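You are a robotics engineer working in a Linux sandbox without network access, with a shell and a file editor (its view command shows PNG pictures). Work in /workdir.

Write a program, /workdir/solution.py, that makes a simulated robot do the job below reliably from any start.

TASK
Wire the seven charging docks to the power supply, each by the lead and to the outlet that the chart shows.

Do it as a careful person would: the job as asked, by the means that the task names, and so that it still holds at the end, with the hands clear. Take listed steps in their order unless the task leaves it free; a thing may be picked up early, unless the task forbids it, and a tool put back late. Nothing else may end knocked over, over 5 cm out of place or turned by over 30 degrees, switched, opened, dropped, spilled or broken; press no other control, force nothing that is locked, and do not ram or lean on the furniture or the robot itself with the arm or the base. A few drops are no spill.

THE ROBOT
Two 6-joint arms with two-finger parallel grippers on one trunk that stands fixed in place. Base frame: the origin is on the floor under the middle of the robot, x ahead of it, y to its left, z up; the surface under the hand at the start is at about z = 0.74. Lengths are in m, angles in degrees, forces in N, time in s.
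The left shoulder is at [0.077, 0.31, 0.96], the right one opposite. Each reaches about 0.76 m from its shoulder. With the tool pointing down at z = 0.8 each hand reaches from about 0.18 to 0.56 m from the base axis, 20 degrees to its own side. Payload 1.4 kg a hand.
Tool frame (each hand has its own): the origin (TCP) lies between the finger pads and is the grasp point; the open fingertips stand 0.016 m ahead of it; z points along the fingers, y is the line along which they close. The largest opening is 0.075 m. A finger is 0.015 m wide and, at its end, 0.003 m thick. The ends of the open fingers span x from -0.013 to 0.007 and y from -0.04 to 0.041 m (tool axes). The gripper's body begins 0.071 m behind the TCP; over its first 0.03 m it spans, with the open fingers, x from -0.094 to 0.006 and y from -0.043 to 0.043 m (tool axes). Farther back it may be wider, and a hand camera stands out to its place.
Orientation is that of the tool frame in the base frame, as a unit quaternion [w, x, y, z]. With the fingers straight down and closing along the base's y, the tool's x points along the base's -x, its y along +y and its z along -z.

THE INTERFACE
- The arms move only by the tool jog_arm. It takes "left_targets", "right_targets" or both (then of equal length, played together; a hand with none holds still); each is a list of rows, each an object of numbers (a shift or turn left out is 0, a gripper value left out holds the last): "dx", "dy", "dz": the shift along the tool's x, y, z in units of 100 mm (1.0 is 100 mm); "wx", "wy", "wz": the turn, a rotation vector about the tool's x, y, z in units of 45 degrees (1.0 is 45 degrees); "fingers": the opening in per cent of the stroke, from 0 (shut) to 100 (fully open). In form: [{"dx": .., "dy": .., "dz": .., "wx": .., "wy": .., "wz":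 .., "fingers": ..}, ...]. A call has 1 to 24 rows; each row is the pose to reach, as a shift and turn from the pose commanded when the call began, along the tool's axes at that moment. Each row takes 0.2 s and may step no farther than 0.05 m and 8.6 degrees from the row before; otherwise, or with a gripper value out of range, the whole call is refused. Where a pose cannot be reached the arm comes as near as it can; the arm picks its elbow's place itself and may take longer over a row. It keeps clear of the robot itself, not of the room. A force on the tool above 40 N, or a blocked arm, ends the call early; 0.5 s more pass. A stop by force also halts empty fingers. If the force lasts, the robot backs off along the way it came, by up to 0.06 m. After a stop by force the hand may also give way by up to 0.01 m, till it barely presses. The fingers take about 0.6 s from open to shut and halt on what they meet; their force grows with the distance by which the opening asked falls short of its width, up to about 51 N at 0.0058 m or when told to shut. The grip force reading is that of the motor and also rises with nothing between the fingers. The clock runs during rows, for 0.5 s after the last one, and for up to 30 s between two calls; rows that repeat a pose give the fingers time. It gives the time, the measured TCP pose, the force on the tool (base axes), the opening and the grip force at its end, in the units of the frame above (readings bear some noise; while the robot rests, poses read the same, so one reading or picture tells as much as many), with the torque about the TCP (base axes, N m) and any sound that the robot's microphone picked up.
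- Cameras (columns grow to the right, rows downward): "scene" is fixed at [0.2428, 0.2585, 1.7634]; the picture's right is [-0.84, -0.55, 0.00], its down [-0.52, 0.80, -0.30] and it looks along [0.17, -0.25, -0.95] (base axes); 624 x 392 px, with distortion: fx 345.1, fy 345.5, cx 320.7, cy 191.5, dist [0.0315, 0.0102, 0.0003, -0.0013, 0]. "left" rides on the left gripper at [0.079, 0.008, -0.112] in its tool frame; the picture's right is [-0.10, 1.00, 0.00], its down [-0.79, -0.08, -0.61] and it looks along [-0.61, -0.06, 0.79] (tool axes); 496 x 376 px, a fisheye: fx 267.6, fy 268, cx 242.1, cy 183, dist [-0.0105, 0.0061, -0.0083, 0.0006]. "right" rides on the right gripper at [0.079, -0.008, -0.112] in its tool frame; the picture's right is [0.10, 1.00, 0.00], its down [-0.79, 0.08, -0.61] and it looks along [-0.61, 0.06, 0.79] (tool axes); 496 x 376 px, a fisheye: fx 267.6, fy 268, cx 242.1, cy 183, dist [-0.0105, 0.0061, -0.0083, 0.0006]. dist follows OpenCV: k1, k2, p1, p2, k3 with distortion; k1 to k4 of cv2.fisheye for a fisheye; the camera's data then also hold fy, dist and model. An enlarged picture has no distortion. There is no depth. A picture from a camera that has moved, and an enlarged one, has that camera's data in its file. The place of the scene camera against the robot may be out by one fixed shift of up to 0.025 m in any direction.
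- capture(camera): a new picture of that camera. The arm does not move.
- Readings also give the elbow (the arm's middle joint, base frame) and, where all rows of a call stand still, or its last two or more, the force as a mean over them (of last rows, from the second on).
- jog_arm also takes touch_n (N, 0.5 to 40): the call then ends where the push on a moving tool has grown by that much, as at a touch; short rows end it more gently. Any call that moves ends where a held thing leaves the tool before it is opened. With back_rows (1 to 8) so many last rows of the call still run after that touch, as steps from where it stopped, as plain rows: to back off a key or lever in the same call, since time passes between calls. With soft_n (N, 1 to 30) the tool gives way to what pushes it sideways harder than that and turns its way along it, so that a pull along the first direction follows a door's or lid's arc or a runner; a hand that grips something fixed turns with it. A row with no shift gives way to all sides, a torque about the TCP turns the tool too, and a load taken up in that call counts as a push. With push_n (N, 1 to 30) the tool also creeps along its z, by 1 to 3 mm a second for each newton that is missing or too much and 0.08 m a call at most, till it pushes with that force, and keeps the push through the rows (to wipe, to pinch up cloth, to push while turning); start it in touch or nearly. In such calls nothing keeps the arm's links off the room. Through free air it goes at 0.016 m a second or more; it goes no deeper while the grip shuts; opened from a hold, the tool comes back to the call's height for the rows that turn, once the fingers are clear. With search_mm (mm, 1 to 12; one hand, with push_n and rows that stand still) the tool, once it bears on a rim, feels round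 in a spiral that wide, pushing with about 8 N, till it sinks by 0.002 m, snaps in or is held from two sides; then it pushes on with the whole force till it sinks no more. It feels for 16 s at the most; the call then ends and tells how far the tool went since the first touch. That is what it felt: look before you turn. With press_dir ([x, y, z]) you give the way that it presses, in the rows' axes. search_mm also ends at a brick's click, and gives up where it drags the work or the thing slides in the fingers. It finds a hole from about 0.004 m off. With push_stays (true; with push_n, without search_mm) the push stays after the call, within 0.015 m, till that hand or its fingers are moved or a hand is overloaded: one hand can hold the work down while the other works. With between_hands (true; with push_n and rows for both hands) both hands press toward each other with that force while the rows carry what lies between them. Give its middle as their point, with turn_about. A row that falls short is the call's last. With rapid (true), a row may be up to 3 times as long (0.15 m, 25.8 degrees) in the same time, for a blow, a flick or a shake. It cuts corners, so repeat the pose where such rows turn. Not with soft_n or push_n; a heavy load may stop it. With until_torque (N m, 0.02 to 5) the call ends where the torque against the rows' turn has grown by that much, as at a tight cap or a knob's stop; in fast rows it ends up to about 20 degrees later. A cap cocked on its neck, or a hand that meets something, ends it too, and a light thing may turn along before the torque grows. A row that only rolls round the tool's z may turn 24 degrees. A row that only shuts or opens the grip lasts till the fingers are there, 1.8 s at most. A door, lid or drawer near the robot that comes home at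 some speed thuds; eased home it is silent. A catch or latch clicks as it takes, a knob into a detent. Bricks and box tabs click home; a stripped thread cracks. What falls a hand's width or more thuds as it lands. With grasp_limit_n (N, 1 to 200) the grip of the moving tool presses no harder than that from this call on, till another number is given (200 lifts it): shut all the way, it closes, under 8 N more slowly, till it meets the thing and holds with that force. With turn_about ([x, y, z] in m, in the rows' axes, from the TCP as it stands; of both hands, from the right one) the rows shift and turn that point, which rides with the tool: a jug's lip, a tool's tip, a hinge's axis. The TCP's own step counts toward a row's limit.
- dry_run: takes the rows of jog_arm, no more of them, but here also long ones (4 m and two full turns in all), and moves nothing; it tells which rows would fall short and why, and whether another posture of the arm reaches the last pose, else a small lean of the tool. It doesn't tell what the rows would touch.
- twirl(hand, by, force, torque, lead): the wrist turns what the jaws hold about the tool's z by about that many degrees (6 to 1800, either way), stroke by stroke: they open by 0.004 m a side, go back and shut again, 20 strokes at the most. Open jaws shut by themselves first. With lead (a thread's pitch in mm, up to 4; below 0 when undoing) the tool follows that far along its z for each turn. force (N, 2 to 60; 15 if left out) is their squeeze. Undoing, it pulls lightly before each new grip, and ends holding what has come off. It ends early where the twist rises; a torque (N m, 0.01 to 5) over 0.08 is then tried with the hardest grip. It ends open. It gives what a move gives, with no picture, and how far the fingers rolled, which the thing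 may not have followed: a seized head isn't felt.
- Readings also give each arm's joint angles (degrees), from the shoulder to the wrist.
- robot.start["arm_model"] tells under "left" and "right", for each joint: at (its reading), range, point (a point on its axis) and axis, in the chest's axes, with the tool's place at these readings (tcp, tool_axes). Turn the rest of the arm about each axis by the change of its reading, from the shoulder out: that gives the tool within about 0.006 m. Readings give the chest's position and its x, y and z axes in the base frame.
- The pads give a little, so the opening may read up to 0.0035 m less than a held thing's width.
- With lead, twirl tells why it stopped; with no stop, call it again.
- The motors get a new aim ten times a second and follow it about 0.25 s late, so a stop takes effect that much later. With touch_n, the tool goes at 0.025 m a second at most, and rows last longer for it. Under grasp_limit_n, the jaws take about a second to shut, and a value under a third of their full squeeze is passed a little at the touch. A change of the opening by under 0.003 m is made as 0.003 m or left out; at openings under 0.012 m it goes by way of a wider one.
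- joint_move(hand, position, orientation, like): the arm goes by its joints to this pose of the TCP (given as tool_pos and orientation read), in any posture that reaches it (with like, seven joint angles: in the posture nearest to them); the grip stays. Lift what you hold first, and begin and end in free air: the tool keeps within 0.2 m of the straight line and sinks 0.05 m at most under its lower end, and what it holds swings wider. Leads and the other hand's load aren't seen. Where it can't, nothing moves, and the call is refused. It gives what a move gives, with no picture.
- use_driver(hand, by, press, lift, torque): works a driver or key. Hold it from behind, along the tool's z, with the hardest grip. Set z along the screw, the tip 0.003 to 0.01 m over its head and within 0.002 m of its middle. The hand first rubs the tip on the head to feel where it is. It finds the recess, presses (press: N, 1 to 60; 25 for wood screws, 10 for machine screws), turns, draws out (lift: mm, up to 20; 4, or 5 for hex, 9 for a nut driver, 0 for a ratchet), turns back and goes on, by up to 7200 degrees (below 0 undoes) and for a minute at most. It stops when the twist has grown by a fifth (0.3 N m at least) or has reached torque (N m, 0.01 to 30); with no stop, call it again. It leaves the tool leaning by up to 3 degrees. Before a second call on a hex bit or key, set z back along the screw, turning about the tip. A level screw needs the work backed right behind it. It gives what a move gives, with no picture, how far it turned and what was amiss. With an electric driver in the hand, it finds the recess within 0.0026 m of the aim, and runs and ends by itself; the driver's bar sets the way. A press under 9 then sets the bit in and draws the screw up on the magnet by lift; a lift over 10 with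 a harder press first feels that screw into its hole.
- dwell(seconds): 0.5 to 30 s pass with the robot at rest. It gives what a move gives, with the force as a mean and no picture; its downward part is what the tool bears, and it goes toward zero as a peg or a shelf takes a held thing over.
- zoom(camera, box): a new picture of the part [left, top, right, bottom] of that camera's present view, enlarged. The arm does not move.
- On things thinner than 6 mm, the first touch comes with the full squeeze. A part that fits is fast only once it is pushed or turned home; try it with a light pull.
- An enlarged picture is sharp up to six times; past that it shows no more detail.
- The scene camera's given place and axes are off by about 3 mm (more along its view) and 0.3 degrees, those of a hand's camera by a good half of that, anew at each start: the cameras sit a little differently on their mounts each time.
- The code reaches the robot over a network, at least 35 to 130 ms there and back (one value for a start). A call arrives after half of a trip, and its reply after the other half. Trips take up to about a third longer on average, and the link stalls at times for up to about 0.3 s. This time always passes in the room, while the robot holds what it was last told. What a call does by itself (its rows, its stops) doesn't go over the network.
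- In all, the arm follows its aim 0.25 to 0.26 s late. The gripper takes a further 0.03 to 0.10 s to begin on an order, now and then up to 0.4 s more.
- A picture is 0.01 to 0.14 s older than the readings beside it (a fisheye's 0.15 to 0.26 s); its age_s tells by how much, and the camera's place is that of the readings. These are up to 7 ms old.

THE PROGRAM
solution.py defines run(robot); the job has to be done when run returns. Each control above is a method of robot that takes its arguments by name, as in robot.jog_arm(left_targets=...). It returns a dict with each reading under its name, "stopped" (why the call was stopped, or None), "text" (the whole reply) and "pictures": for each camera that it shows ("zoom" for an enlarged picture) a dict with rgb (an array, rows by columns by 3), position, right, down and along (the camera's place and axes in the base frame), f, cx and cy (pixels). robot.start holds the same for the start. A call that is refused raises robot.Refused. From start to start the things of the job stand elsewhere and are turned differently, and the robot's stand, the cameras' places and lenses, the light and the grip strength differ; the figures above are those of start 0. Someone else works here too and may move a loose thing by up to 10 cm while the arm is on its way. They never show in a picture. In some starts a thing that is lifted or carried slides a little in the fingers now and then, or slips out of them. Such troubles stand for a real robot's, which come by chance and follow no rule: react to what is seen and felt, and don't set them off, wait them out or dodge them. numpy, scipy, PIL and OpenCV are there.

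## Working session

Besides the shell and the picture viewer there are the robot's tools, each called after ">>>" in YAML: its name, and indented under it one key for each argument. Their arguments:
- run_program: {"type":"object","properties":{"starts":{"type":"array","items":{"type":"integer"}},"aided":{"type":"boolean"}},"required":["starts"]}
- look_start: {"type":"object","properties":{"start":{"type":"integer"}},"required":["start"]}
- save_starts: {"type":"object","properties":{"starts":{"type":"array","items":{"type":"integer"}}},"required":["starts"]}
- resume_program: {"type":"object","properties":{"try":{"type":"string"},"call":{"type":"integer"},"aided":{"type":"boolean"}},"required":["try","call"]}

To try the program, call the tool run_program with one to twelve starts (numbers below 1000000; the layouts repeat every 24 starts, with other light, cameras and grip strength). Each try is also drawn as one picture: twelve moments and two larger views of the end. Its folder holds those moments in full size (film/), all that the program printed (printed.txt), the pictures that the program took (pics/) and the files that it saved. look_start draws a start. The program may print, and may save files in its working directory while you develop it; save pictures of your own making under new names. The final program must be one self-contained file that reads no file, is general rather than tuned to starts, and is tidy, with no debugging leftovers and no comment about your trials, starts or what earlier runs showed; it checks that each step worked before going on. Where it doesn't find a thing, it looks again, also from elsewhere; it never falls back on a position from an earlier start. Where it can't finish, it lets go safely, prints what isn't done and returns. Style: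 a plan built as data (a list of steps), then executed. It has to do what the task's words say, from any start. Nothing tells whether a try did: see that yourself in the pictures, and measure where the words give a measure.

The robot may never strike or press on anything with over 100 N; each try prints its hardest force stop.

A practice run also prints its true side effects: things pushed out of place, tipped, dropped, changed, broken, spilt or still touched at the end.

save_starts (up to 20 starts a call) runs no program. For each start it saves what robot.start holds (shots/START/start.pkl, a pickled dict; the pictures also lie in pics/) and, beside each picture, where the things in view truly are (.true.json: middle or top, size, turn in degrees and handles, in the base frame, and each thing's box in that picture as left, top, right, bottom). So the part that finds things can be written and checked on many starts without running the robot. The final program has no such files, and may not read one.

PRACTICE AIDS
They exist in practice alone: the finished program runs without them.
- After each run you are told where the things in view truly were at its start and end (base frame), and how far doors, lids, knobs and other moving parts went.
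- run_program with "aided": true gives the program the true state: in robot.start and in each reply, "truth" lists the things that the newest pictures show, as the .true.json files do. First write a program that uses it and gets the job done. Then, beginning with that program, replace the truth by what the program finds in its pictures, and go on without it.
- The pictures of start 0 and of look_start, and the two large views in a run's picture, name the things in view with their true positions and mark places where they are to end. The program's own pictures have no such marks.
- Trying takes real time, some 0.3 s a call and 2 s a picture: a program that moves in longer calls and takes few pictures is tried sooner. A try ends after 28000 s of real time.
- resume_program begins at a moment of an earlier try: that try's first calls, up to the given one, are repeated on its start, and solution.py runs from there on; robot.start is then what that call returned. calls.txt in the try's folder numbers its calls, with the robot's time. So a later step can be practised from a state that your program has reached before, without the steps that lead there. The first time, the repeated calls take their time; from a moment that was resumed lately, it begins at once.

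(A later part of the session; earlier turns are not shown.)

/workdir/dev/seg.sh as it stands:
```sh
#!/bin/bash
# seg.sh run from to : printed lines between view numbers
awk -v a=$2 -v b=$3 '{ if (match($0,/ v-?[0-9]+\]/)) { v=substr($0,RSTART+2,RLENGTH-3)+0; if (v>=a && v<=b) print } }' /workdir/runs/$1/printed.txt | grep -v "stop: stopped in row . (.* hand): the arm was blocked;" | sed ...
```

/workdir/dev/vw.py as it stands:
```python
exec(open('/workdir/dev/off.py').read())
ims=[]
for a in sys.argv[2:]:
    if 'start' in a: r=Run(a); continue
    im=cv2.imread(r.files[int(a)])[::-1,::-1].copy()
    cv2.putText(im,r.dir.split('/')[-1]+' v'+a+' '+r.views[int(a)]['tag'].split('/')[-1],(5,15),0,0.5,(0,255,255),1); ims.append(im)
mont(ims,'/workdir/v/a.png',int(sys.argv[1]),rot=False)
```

View /workdir/v/a.png

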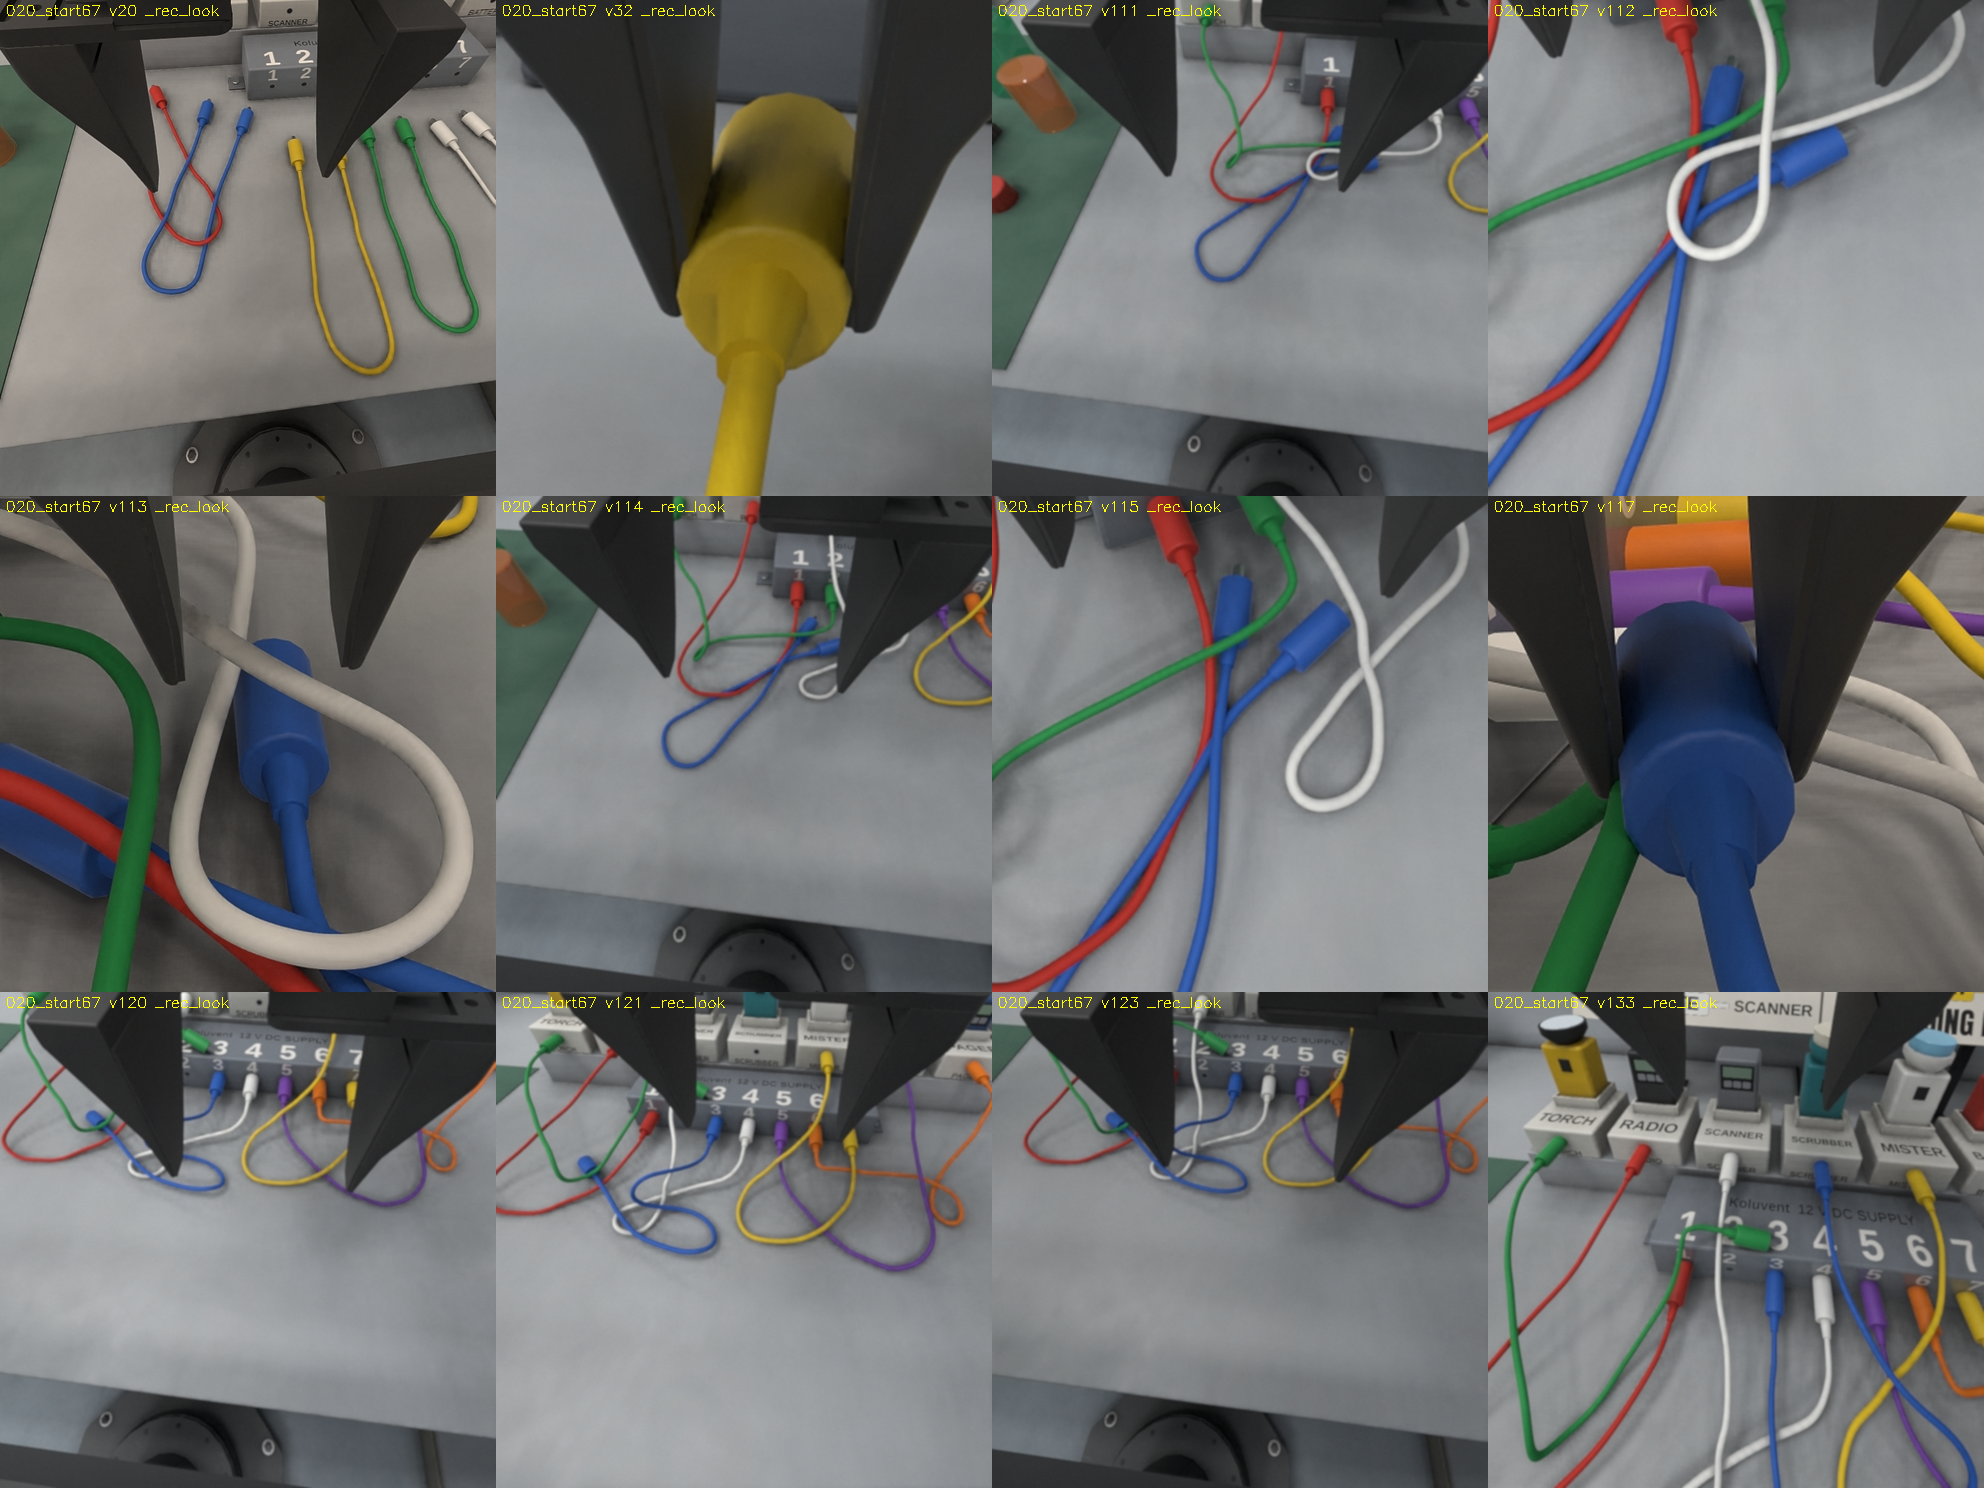

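```bash
cd /workdir; dev/seg.sh 020_start71 81 98 | grep -v "push\|stop\|hover\|near\|poke" | cut -c1-150 | awk '!/haul/ || $NF<0.01 || $(NF-1)>0.9'; python3 dev/vw.py 4 020_start71 82 83 85 88 020_start63 89 90 92 95 020_start67 83 84 86 89 020_start68 77 78 80 83
```

```text
[c372 v81] held (14.8 -0.2 -11.2 h-0.5 p2.6) 0.63 heel [-12.23 0.06 -5.15] expected [-11.32 0.05 -5.65] w 0.0133
[c372 v81] socket True [ 0. 0.16 -0.27] tip [-12.1 -0.66 -0.24] bias [ 0.08 -0.12 -0.26 -0.16 0.18 0.03] elbow 99
[c386 v81] ===== connect ('outlet 5',)
[c388 v82] survey right -266 purple(29.1 -283.1 -18.9 h22.8 p-7.4) purple(7.4 -242.3 -18.4 h24.2 p-4.9)
[c390 v83] crossing 0
[c390 v83] crossing 10
[c390 v83] choice insert right 0.01 (35.1 -283.3 -18.8 h27.4 p-1.1) 2 place (35.1 -283.3 -18.8 h27.4 p-1.1) hold (11.2 0.0 -12.2 h0.0 p-6.0)
[c399 v84] down 0.5 [ 1.04 -1.41 0.47]
[c400 v84] grip 0.0133
[c402 v85] held (13.2 -0.2 -11.9 h-0.1 p-5.3) 0.56 heel [-9.9 0.16 -5.92] expected [-7.17 0. -5. ] w 0.0133
[c402 v85] fit True draped False
[c402 v85] draw out [-120. -210.]
[c427 v87] held (13.8 -0.1 -11.9 h-0.3 p-4.5) 0.57 heel [-10.54 0.05 -5.76] expected [-9.9 0.16 -5.92] w 0.0131
[c427 v87] socket True [ 0. -0.73 -0.04] tip [-13.69 1.48 0.56] bias [-0.08 0.21 -0.24 -0.38 -0.12 -0.11] elbow 109
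[c440 v87] ===== connect ('battery dock',)
[c442 v88] survey right -210 purple(-165.5 -204.5 -19.0 h-91.8 p-0.5)
[c444 v89] crossing 0
[c444 v89] choice move left 0.24 (-163.5 -203.0 -20.6 h-91.8 p2.1) 1 place (-163.5 -203.0 -20.6 h-91.8 p2.1) hold (1.0 0.0 -11.0 h0.0 p0.0)
[c454 v90] down 0.8 [-1.07 2.22 0.78]
[c455 v90] grip 0.0133
[c457 v91] held (2.3 1.9 -8.9 h0.1 p-0.1) 0.74 heel [ 0.52 -1.94 -7.95] expected [ 2.72 0. -5.34] w 0.0133
[c457 v91] fit False draped False
[c457 v91] put purple (-140.0 -140.0 -17.5 h0.0 p0.0)
[c467 v92] survey right -175 purple(-145.5 -144.0 -19.3 h-58.3 p-0.3)
[c469 v93] crossing 0
[c469 v93] choice insert right 0.00 (-145.5 -145.7 -20.2 h-57.0 p-2.6) 1 place (-145.5 -145.7 -20.2 h-57.0 p-2.6) hold (11.0 0.0 -11.0 h0.0 p0.0)
[c474 v94] down 0.6 [1.15 1.39 0.58]
[c475 v94] grip 0.0136
[c477 v95] held (11.4 -0.1 -11.9 h0.5 p0.8) 0.74 heel [-8.69 0.14 -4.85] expected [-9.05 0. -5.47] w 0.0136
[c477 v95] fit True draped False
[c485 v97] held (11.2 -0.1 -11.9 h-0.0 p0.9) 0.67 heel [-8.49 0.14 -4.87] expected [-8.69 0.14 -4.85] w 0.0136
[c485 v97] socket True [-0. -0.21 -0.34] tip [-14.44 -1.34 0.34] bias [-0.1 0.23 -0.37 -0.04 0.01 -0.12] elbow 96
[c496 v97] ===== connect ('outlet 7',)
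[c499 v98] survey left 117 yellow(-141.4 99.9 -19.5 h-14.8 p-7.2) yellow(-141.2 116.8 -19.0 h-19.8 p-5.1)
```

View /workdir/v/a.png

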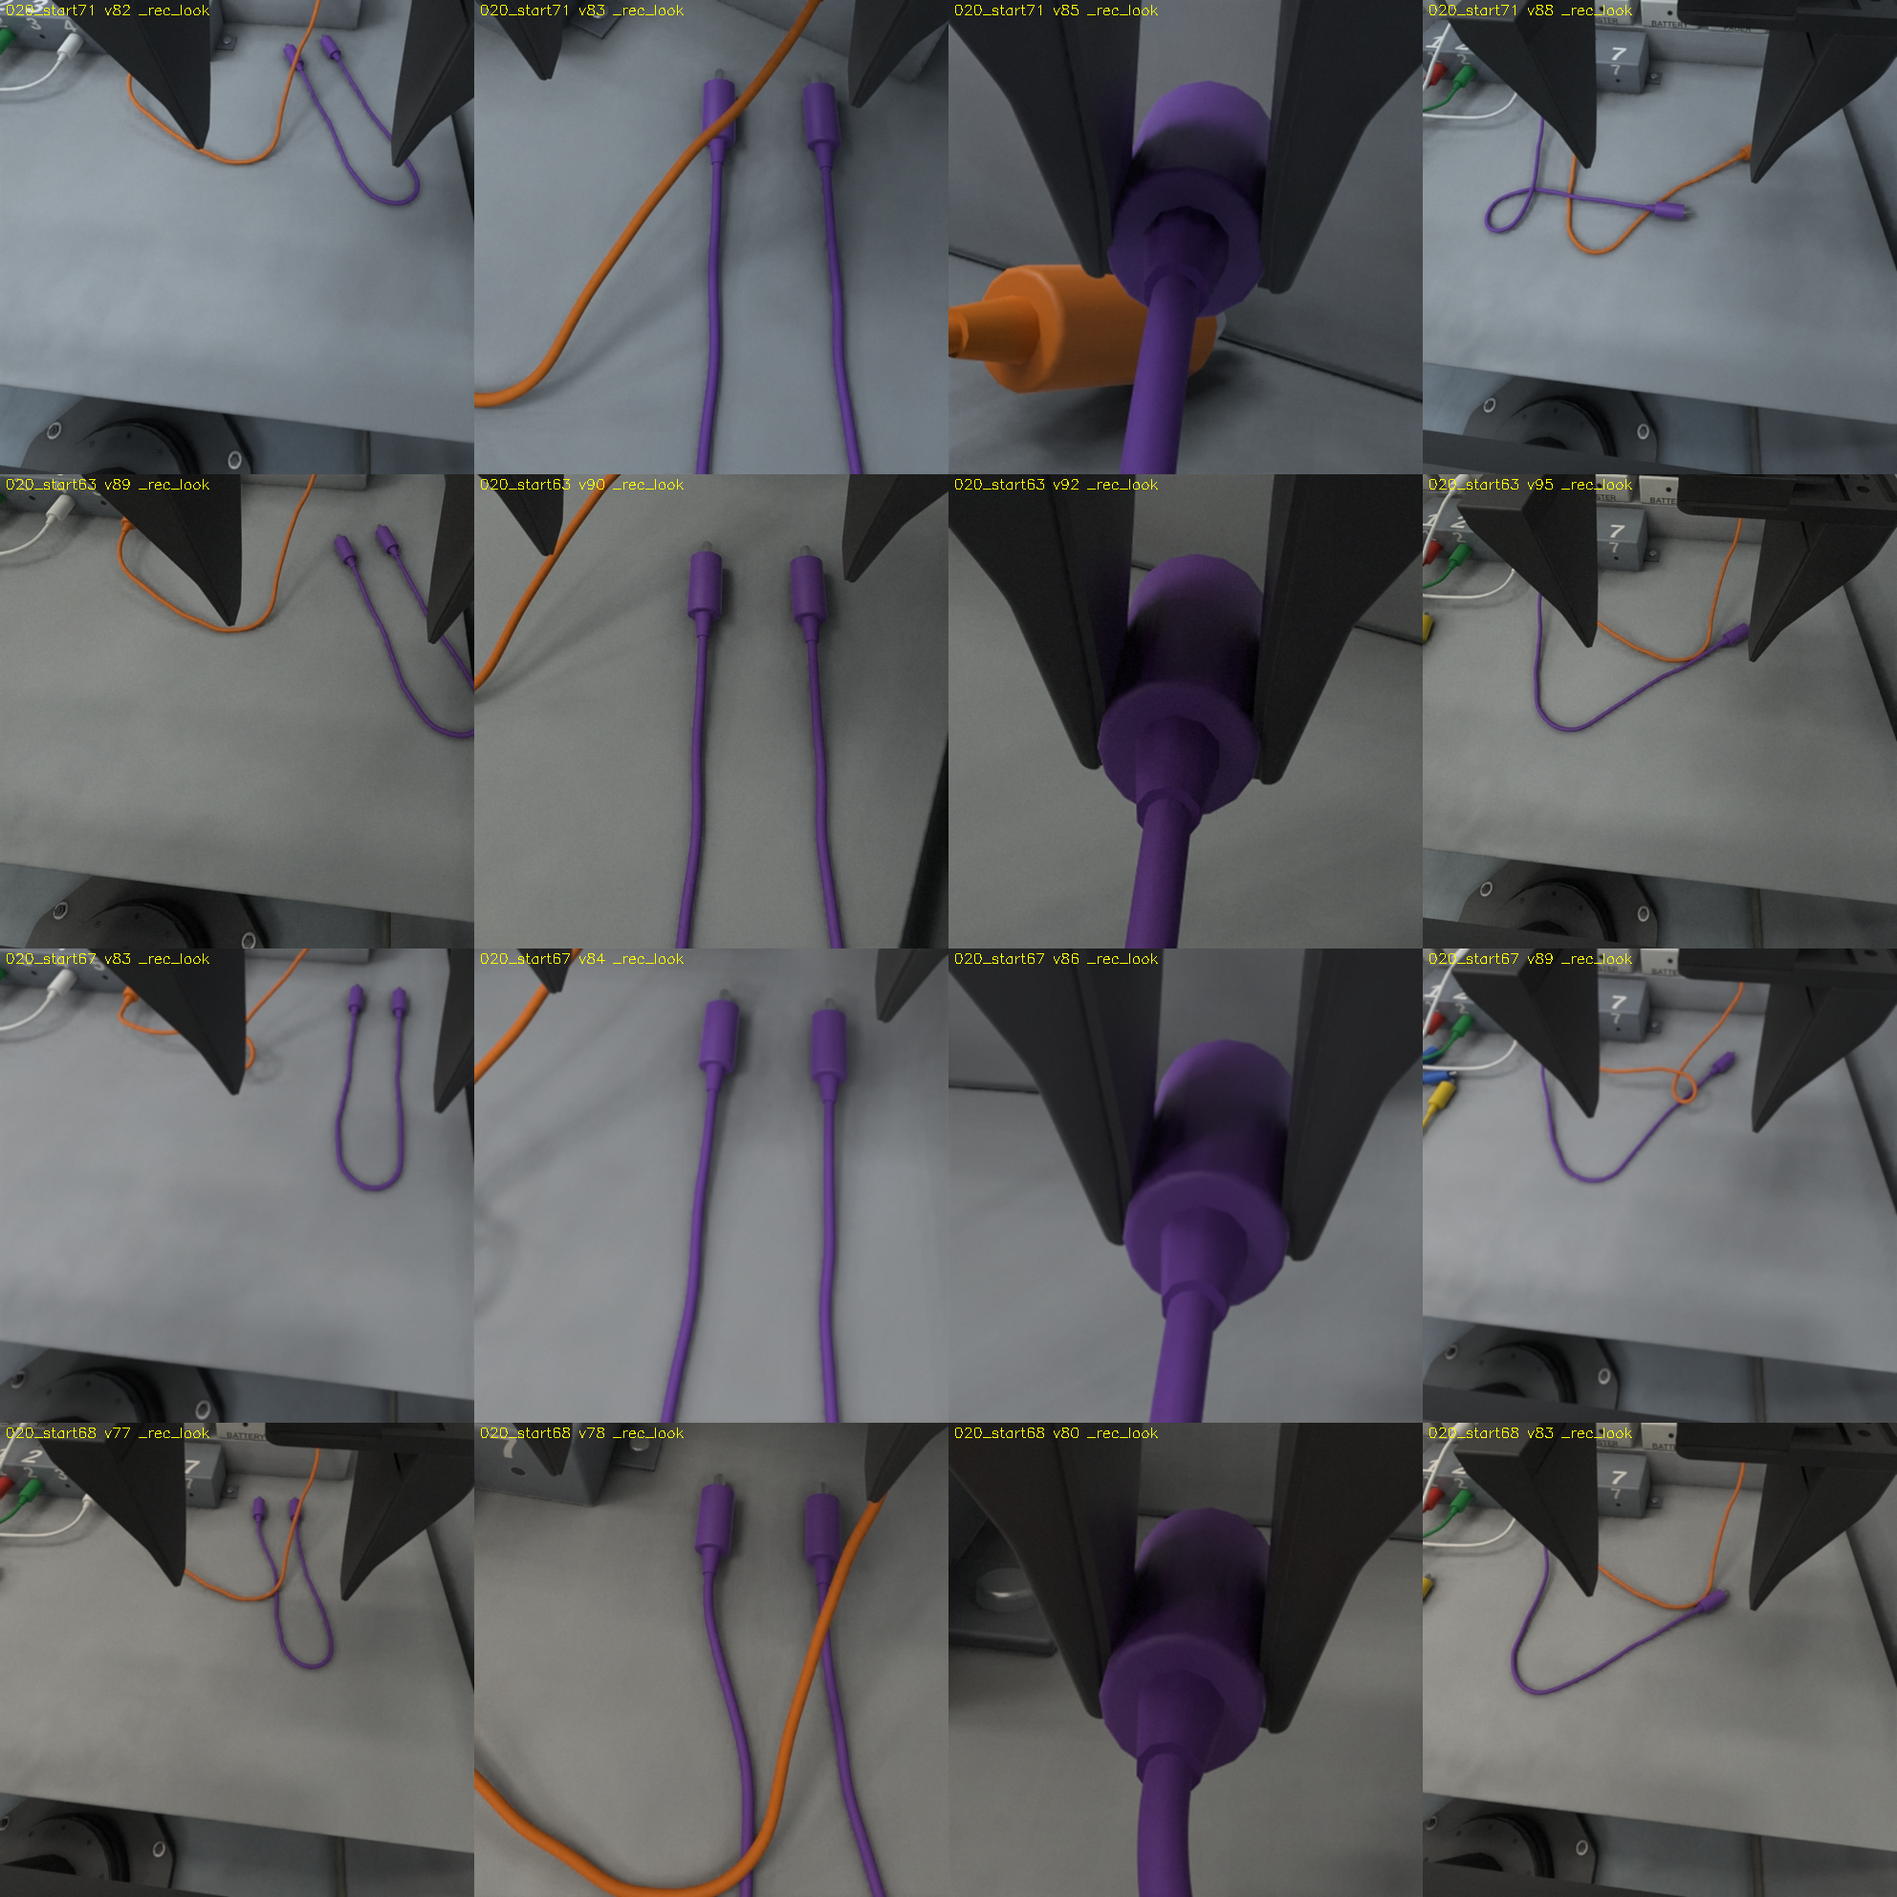

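```bash
cd /workdir; for s in 60 63 65 67 68 71; do echo "## $s"; grep -E "=====|survey|\] put|\] tug" runs/020_start$s/printed.txt | awk '/move_back/{f=1} /outlet 1/{f=0} /outlet 7|outlet 3/{g=2} f||g>0{print; g--}' | cut -c1-130| head -24; done; python3 dev/vw.py 4 020_start67 28 29 33 34 40 46 020_start65 28 29 41 47 53 117
```

```text
## 60
[c44 v19] ===== move_back ('blue',)
[c47 v20] survey left 176 blue(-113.5 153.2 -19.3 h-19.3 p-6.3) blue(-97.9 196.6 -19.1 h-18.3 p-6.0)
[c59 v23] put blue (-140.0 190.0 -17.5 h0.0 p0.0)
[c68 v24] survey left 172 blue(-142.4 164.9 -19.3 h-3.9 p-6.0) blue(-139.8 188.0 -19.1 h-4.8 p-6.5)
[c68 v24] ===== move_back ('yellow',)
[c70 v25] survey left 92 yellow(-99.2 115.4 -19.2 h-2.5 p-6.0) yellow(-102.4 68.9 -18.7 h-2.5 p-5.1)
[c81 v28] put yellow (-140.0 120.0 -17.5 h0.0 p0.0)
[c90 v29] survey left 94 yellow(-119.6 77.0 -19.1 h-2.2 p-5.8) yellow(-147.1 123.9 -19.3 h0.2 p-5.7)
[c447 v89] ===== connect ('outlet 7',)
[c449 v90] survey right 100 yellow(-147.1 121.5 -19.0 h0.2 p-6.1) yellow(-128.5 80.9 -18.9 h2.0 p-5.8)
[c518 v101] ===== connect ('outlet 3',)
[c521 v102] survey left 176 blue(-139.6 185.9 -19.3 h-5.1 p-6.3) blue(-142.2 162.7 -19.4 h-4.1 p-6.4)
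## 63
[c44 v19] ===== move_back ('blue',)
[c47 v20] survey left 258 blue(10.6 278.6 -18.9 h9.8 p-7.7) blue(19.3 233.1 -18.8 h8.9 p-6.9)
[c59 v23] put blue (-110.0 220.0 -17.5 h0.0 p0.0)
[c70 v24] survey left 227 blue(-109.5 226.3 -19.3 h7.2 p-8.1) blue(-51.2 221.7 -19.1 h23.3 p-8.1)
[c80 v27] put blue (-140.0 200.0 -17.5 h0.0 p0.0)
[c89 v28] survey left 211 blue(-138.3 213.4 -19.6 h16.2 p-7.4) blue(-78.3 211.4 -19.2 h28.2 p-7.2)
[c100 v31] put blue (-155.0 180.0 -17.5 h0.0 p0.0)
[c107 v31] ===== move_back ('yellow',)
[c109 v32] survey left 114 yellow(-78.2 91.8 -19.1 h20.8 p-6.6) yellow(-96.3 134.4 -19.2 h21.9 p-7.1)
[c120 v35] put yellow (-140.0 90.0 -17.5 h0.0 p0.0)
[c129 v36] survey left 91 yellow(-109.7 86.2 -19.2 h19.6 p-6.6) yellow(-140.8 95.7 -19.5 h3.0 p-6.5)
[c141 v39] put yellow (-140.0 130.0 -17.5 h0.0 p0.0)
[c150 v40] survey left 108 yellow(-142.2 131.9 -19.4 h7.3 p-6.1) yellow(-117.5 82.5 -19.3 h15.6 p-5.8)
[c513 v100] ===== connect ('outlet 7',)
[c515 v101] survey right 107 yellow(-118.6 79.3 -19.0 h15.6 p-4.8) yellow(-142.1 129.9 -18.9 h10.0 p-5.1)
[c583 v112] ===== connect ('outlet 3',)
[c587 v113] survey left 197 blue(-168.3 181.4 -19.8 h6.3 p-5.9) blue(-161.0 164.0 -20.0 h11.3 p-6.1)
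## 65
[c44 v19] ===== move_back ('blue',)
[c47 v20] survey left 179 blue(-115.4 155.5 -19.5 h-29.5 p-7.0) blue(-90.9 194.1 -19.3 h-26.7 p-6.8)
[c57 v23] put blue (-140.0 180.0 -17.5 h0.0 p0.0)
[c66 v24] survey left 187 blue(-94.0 197.7 -19.3 h-27.1 p-7.3) blue(-133.1 171.8 -19.5 h-19.4 p-6.9)
[c79 v27] put blue (-125.0 240.0 -17.5 h0.0 p0.0)
[c88 v28] survey left 206 blue(-146.7 179.2 -19.6 h-22.2 p-6.7) blue(-128.7 238.9 -19.5 h-3.3 p-7.6)
[c88 v28] ===== move_back ('yellow',)
[c90 v29] survey left 85 yellow(-103.3 65.3 -19.2 h-28.9 p-5.8) yellow(-79.8 105.4 -19.2 h-28.0 p-6.1)
[c101 v32] put yellow (-140.0 110.0 -17.5 h0.0 p0.0)
[c111 v33] survey left 108 yellow(-87.2 107.1 -19.3 h-26.0 p-6.1) yellow(-114.9 84.5 -19.3 h-22.6 p-5.9)
[c124 v36] put yellow (-140.0 120.0 -17.5 h0.0 p0.0)
[c133 v37] survey left 114 yellow(-101.6 116.3 -19.3 h-25.9 p-6.6) yellow(-128.0 104.8 -19.2 h-15.7 p-6.0)
[c145 v40] put yellow (-140.0 70.0 -17.5 h0.0 p0.0)
[c522 v104] ===== connect ('outlet 7',)
[c524 v105] survey right 93 yellow(-141.5 67.4 -19.3 h-16.7 p-5.9) yellow(-117.1 114.4 -18.5 h-10.9 p-3.1)
[c591 v116] ===== connect ('outlet 3',)
[c595 v117] survey left 209 blue(-143.4 176.2 -19.5 h-21.0 p-6.8) blue(-126.9 232.6 -19.1 h-10.1 p-7.4)
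## 67
[c44 v19] ===== move_back ('blue',)
[c47 v20] survey left 180 blue(-39.4 155.4 -19.0 h-19.7 p-6.7) blue(-21.1 201.8 -19.1 h-12.3 p-8.0)
[c59 v23] put blue (-140.0 170.0 -17.5 h0.0 p0.0)
[c69 v24] survey left 186 blue(-56.2 206.9 -19.1 h-26.7 p-6.7) blue(-132.3 163.4 -19.4 h-23.1 p-6.8)
[c79 v27] put blue (-140.0 210.0 -17.5 h0.0 p0.0)
[c88 v28] survey left 187 blue(-136.8 180.0 -19.8 h-35.5 p-6.5) blue(-129.7 194.8 -19.2 h-45.6 p-2.1)
[c88 v28] ===== move_back ('yellow',)
[c90 v29] survey left 83 yellow(-95.2 58.6 -19.1 h-4.0 p-6.2) yellow(-92.3 105.1 -19.2 h-2.9 p-6.6)
[c102 v32] put yellow (-140.0 130.0 -17.5 h0.0 p0.0)
[c112 v33] survey left 94 yellow(-142.1 128.9 -19.3 h2.7 p-6.0) yellow(-111.5 60.8 -19.2 h-0.2 p-5.9)
[c489 v94] ===== connect ('outlet 7',)
[c491 v95] survey right 95 yellow(-141.3 132.0 -19.0 h1.7 p-6.2) yellow(-114.8 63.7 -19.1 h1.0 p-5.6)
[c574 v110] ===== connect ('outlet 3',)
[c576 v111] survey right 187 blue(-60.4 108.8 -18.0 h-21.4 p-1.1)
[c592 v113] ===== connect ('outlet 3',)
[c595 v114] survey right 152 blue(-54.6 108.0 -18.3 h-27.1 p-3.3) blue(-77.3 85.5 -19.1 h-62.5 p-2.3)
## 68
[c36 v15] ===== move_back ('blue',)
[c38 v16] survey right 184 blue(-120.8 160.1 -19.4 h-8.0 p-7.1) blue(-114.6 205.7 -19.4 h-3.7 p-7.4)
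[c38 v16] ===== move_back ('yellow',)
[c40 v17] survey right 82 yellow(-83.0 56.7 -19.3 h6.9 p-7.1) yellow(-89.7 102.9 -19.4 h8.3 p-7.5)
[c50 v20] put yellow (-140.0 70.0 -17.5 h0.0 p0.0)
[c59 v21] survey right 86 yellow(-130.7 98.2 -19.6 h-2.9 p-7.9) yellow(-142.7 69.3 -19.6 h0.4 p-7.7)
[c474 v88] ===== connect ('outlet 7',)
[c476 v89] survey right 84 yellow(-143.1 73.8 -19.5 h0.5 p-7.0) yellow(-129.3 119.9 -19.6 h2.0 p-8.6)
[c546 v100] ===== connect ('outlet 3',)
[c548 v101] survey right 183 blue(-122.1 162.1 -19.2 h-5.8 p-6.5) blue(-115.7 208.6 -18.5 h-9.2 p-4.2)
## 71
[c44 v19] ===== move_back ('blue',)
[c47 v20] survey left 189 blue(-23.5 166.8 -19.0 h19.1 p-7.6) blue(-41.6 208.3 -19.0 h20.7 p-8.0)
[c57 v23] put blue (-140.0 200.0 -17.5 h0.0 p0.0)
[c66 v24] survey left 183 blue(-26.9 170.1 -19.2 h15.9 p-8.0) blue(-119.9 248.7 -18.1 h60.2 p-0.2)
[c76 v27] put blue (-125.0 190.0 -17.5 h0.0 p0.0)
[c86 v28] survey left 219 blue(-125.3 190.4 -19.6 h13.1 p-7.7) blue(-115.8 249.9 -19.6 h12.8 p-8.7)
[c86 v28] ===== move_back ('yellow',)
[c88 v29] survey left 106 yellow(-114.4 88.4 -19.2 h-34.3 p-4.4) yellow(-88.3 127.1 -19.3 h-30.4 p-6.8)
[c101 v32] put yellow (-140.0 130.0 -17.5 h0.0 p0.0)
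[c110 v33] survey left 109 yellow(-141.3 131.4 -19.4 h-16.1 p-6.6) yellow(-141.8 103.4 -19.5 h-14.3 p-6.7)
[c496 v97] ===== connect ('outlet 7',)
[c499 v98] survey left 117 yellow(-141.4 99.9 -19.5 h-14.8 p-7.2) yellow(-141.2 116.8 -19.0 h-19.8 p-5.1)
[c592 v112] ===== connect ('outlet 3',)
[c596 v113] survey left 220 blue(-142.2 213.3 -19.3 h-4.5 p-7.4) blue(-127.3 244.6 -18.3 h-11.4 p-3.4)
```

View /workdir/v/a.png

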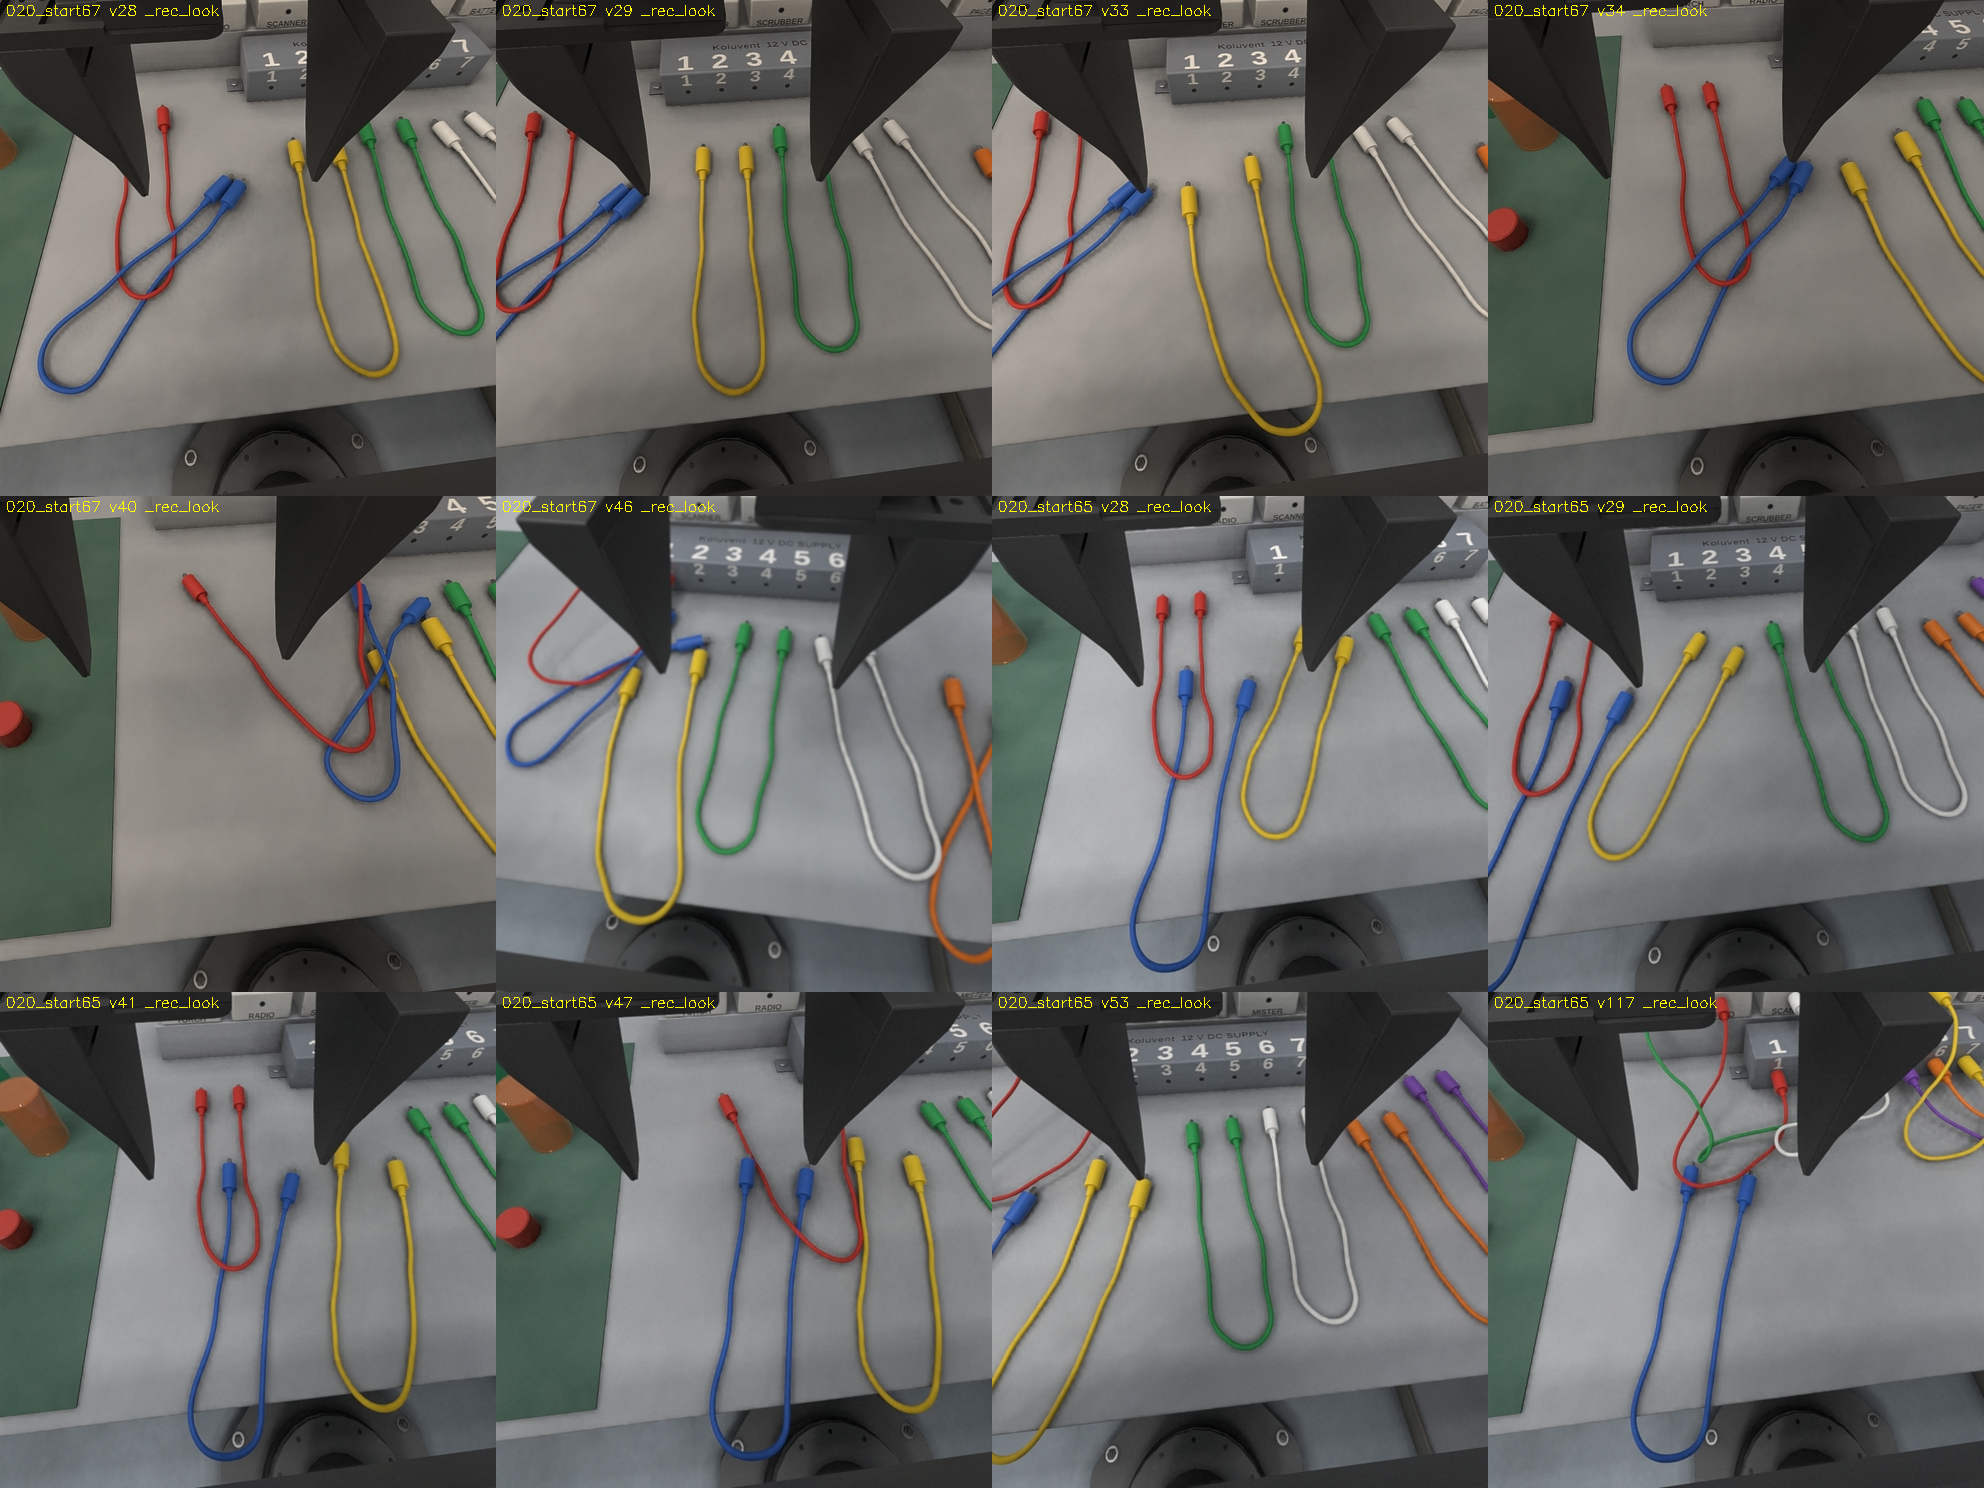

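```bash
cd /workdir; ls; ls src dev; wc -l src/*; cat dev/build.sh
```

```text
__pycache__
dev
pics
runs
shots
solution.py
src
src_old14
src_old16
src_old17
src_old18
start0
v
dev:
__pycache__
build.sh
cal.pkl
end.py
exp1.py
exp2.py
exp3.py
exp4.py
exp5.py
fin.py
holes0.py
ins.py
lay.py
lib0.py
mont.py
off.py
pc.py
seg.sh
sim0.py
sim1.py
sum.sh
t1.py
t10.py
t11.py
t12.py
t13.py
t14.py
t15.py
t16.py
t17.py
t18.py
t19.py
t2.py
t20.py
t21.py
t3.py
t30.py
t31.py
t32.py
t33.py
t34.py
t35.py
t36.py
t37.py
t4.py
t40.py
t41.py
t42.py
t43.py
t44.py
t45.py
t46.py
t47.py
t5.py
t6.py
t7.py
t8.py
t9.py
tail_rec.py
vw.py
y0.py

src:
a_base.py
b_station.py
c_plugs.py
d_arm.py
e_cell.py
f_hand.py
g_job.py
  153 src/a_base.py
  122 src/b_station.py
  250 src/c_plugs.py
  296 src/d_arm.py
   69 src/e_cell.py
  287 src/f_hand.py
  392 src/g_job.py
 1569 total
#!/bin/bash
cd /workdir
cat src/[a-z]_*.py dev/tail_rec.py > solution.py
echo "MODE='${1:-A}'" >> solution.py
python3 -m py_compile solution.py
```

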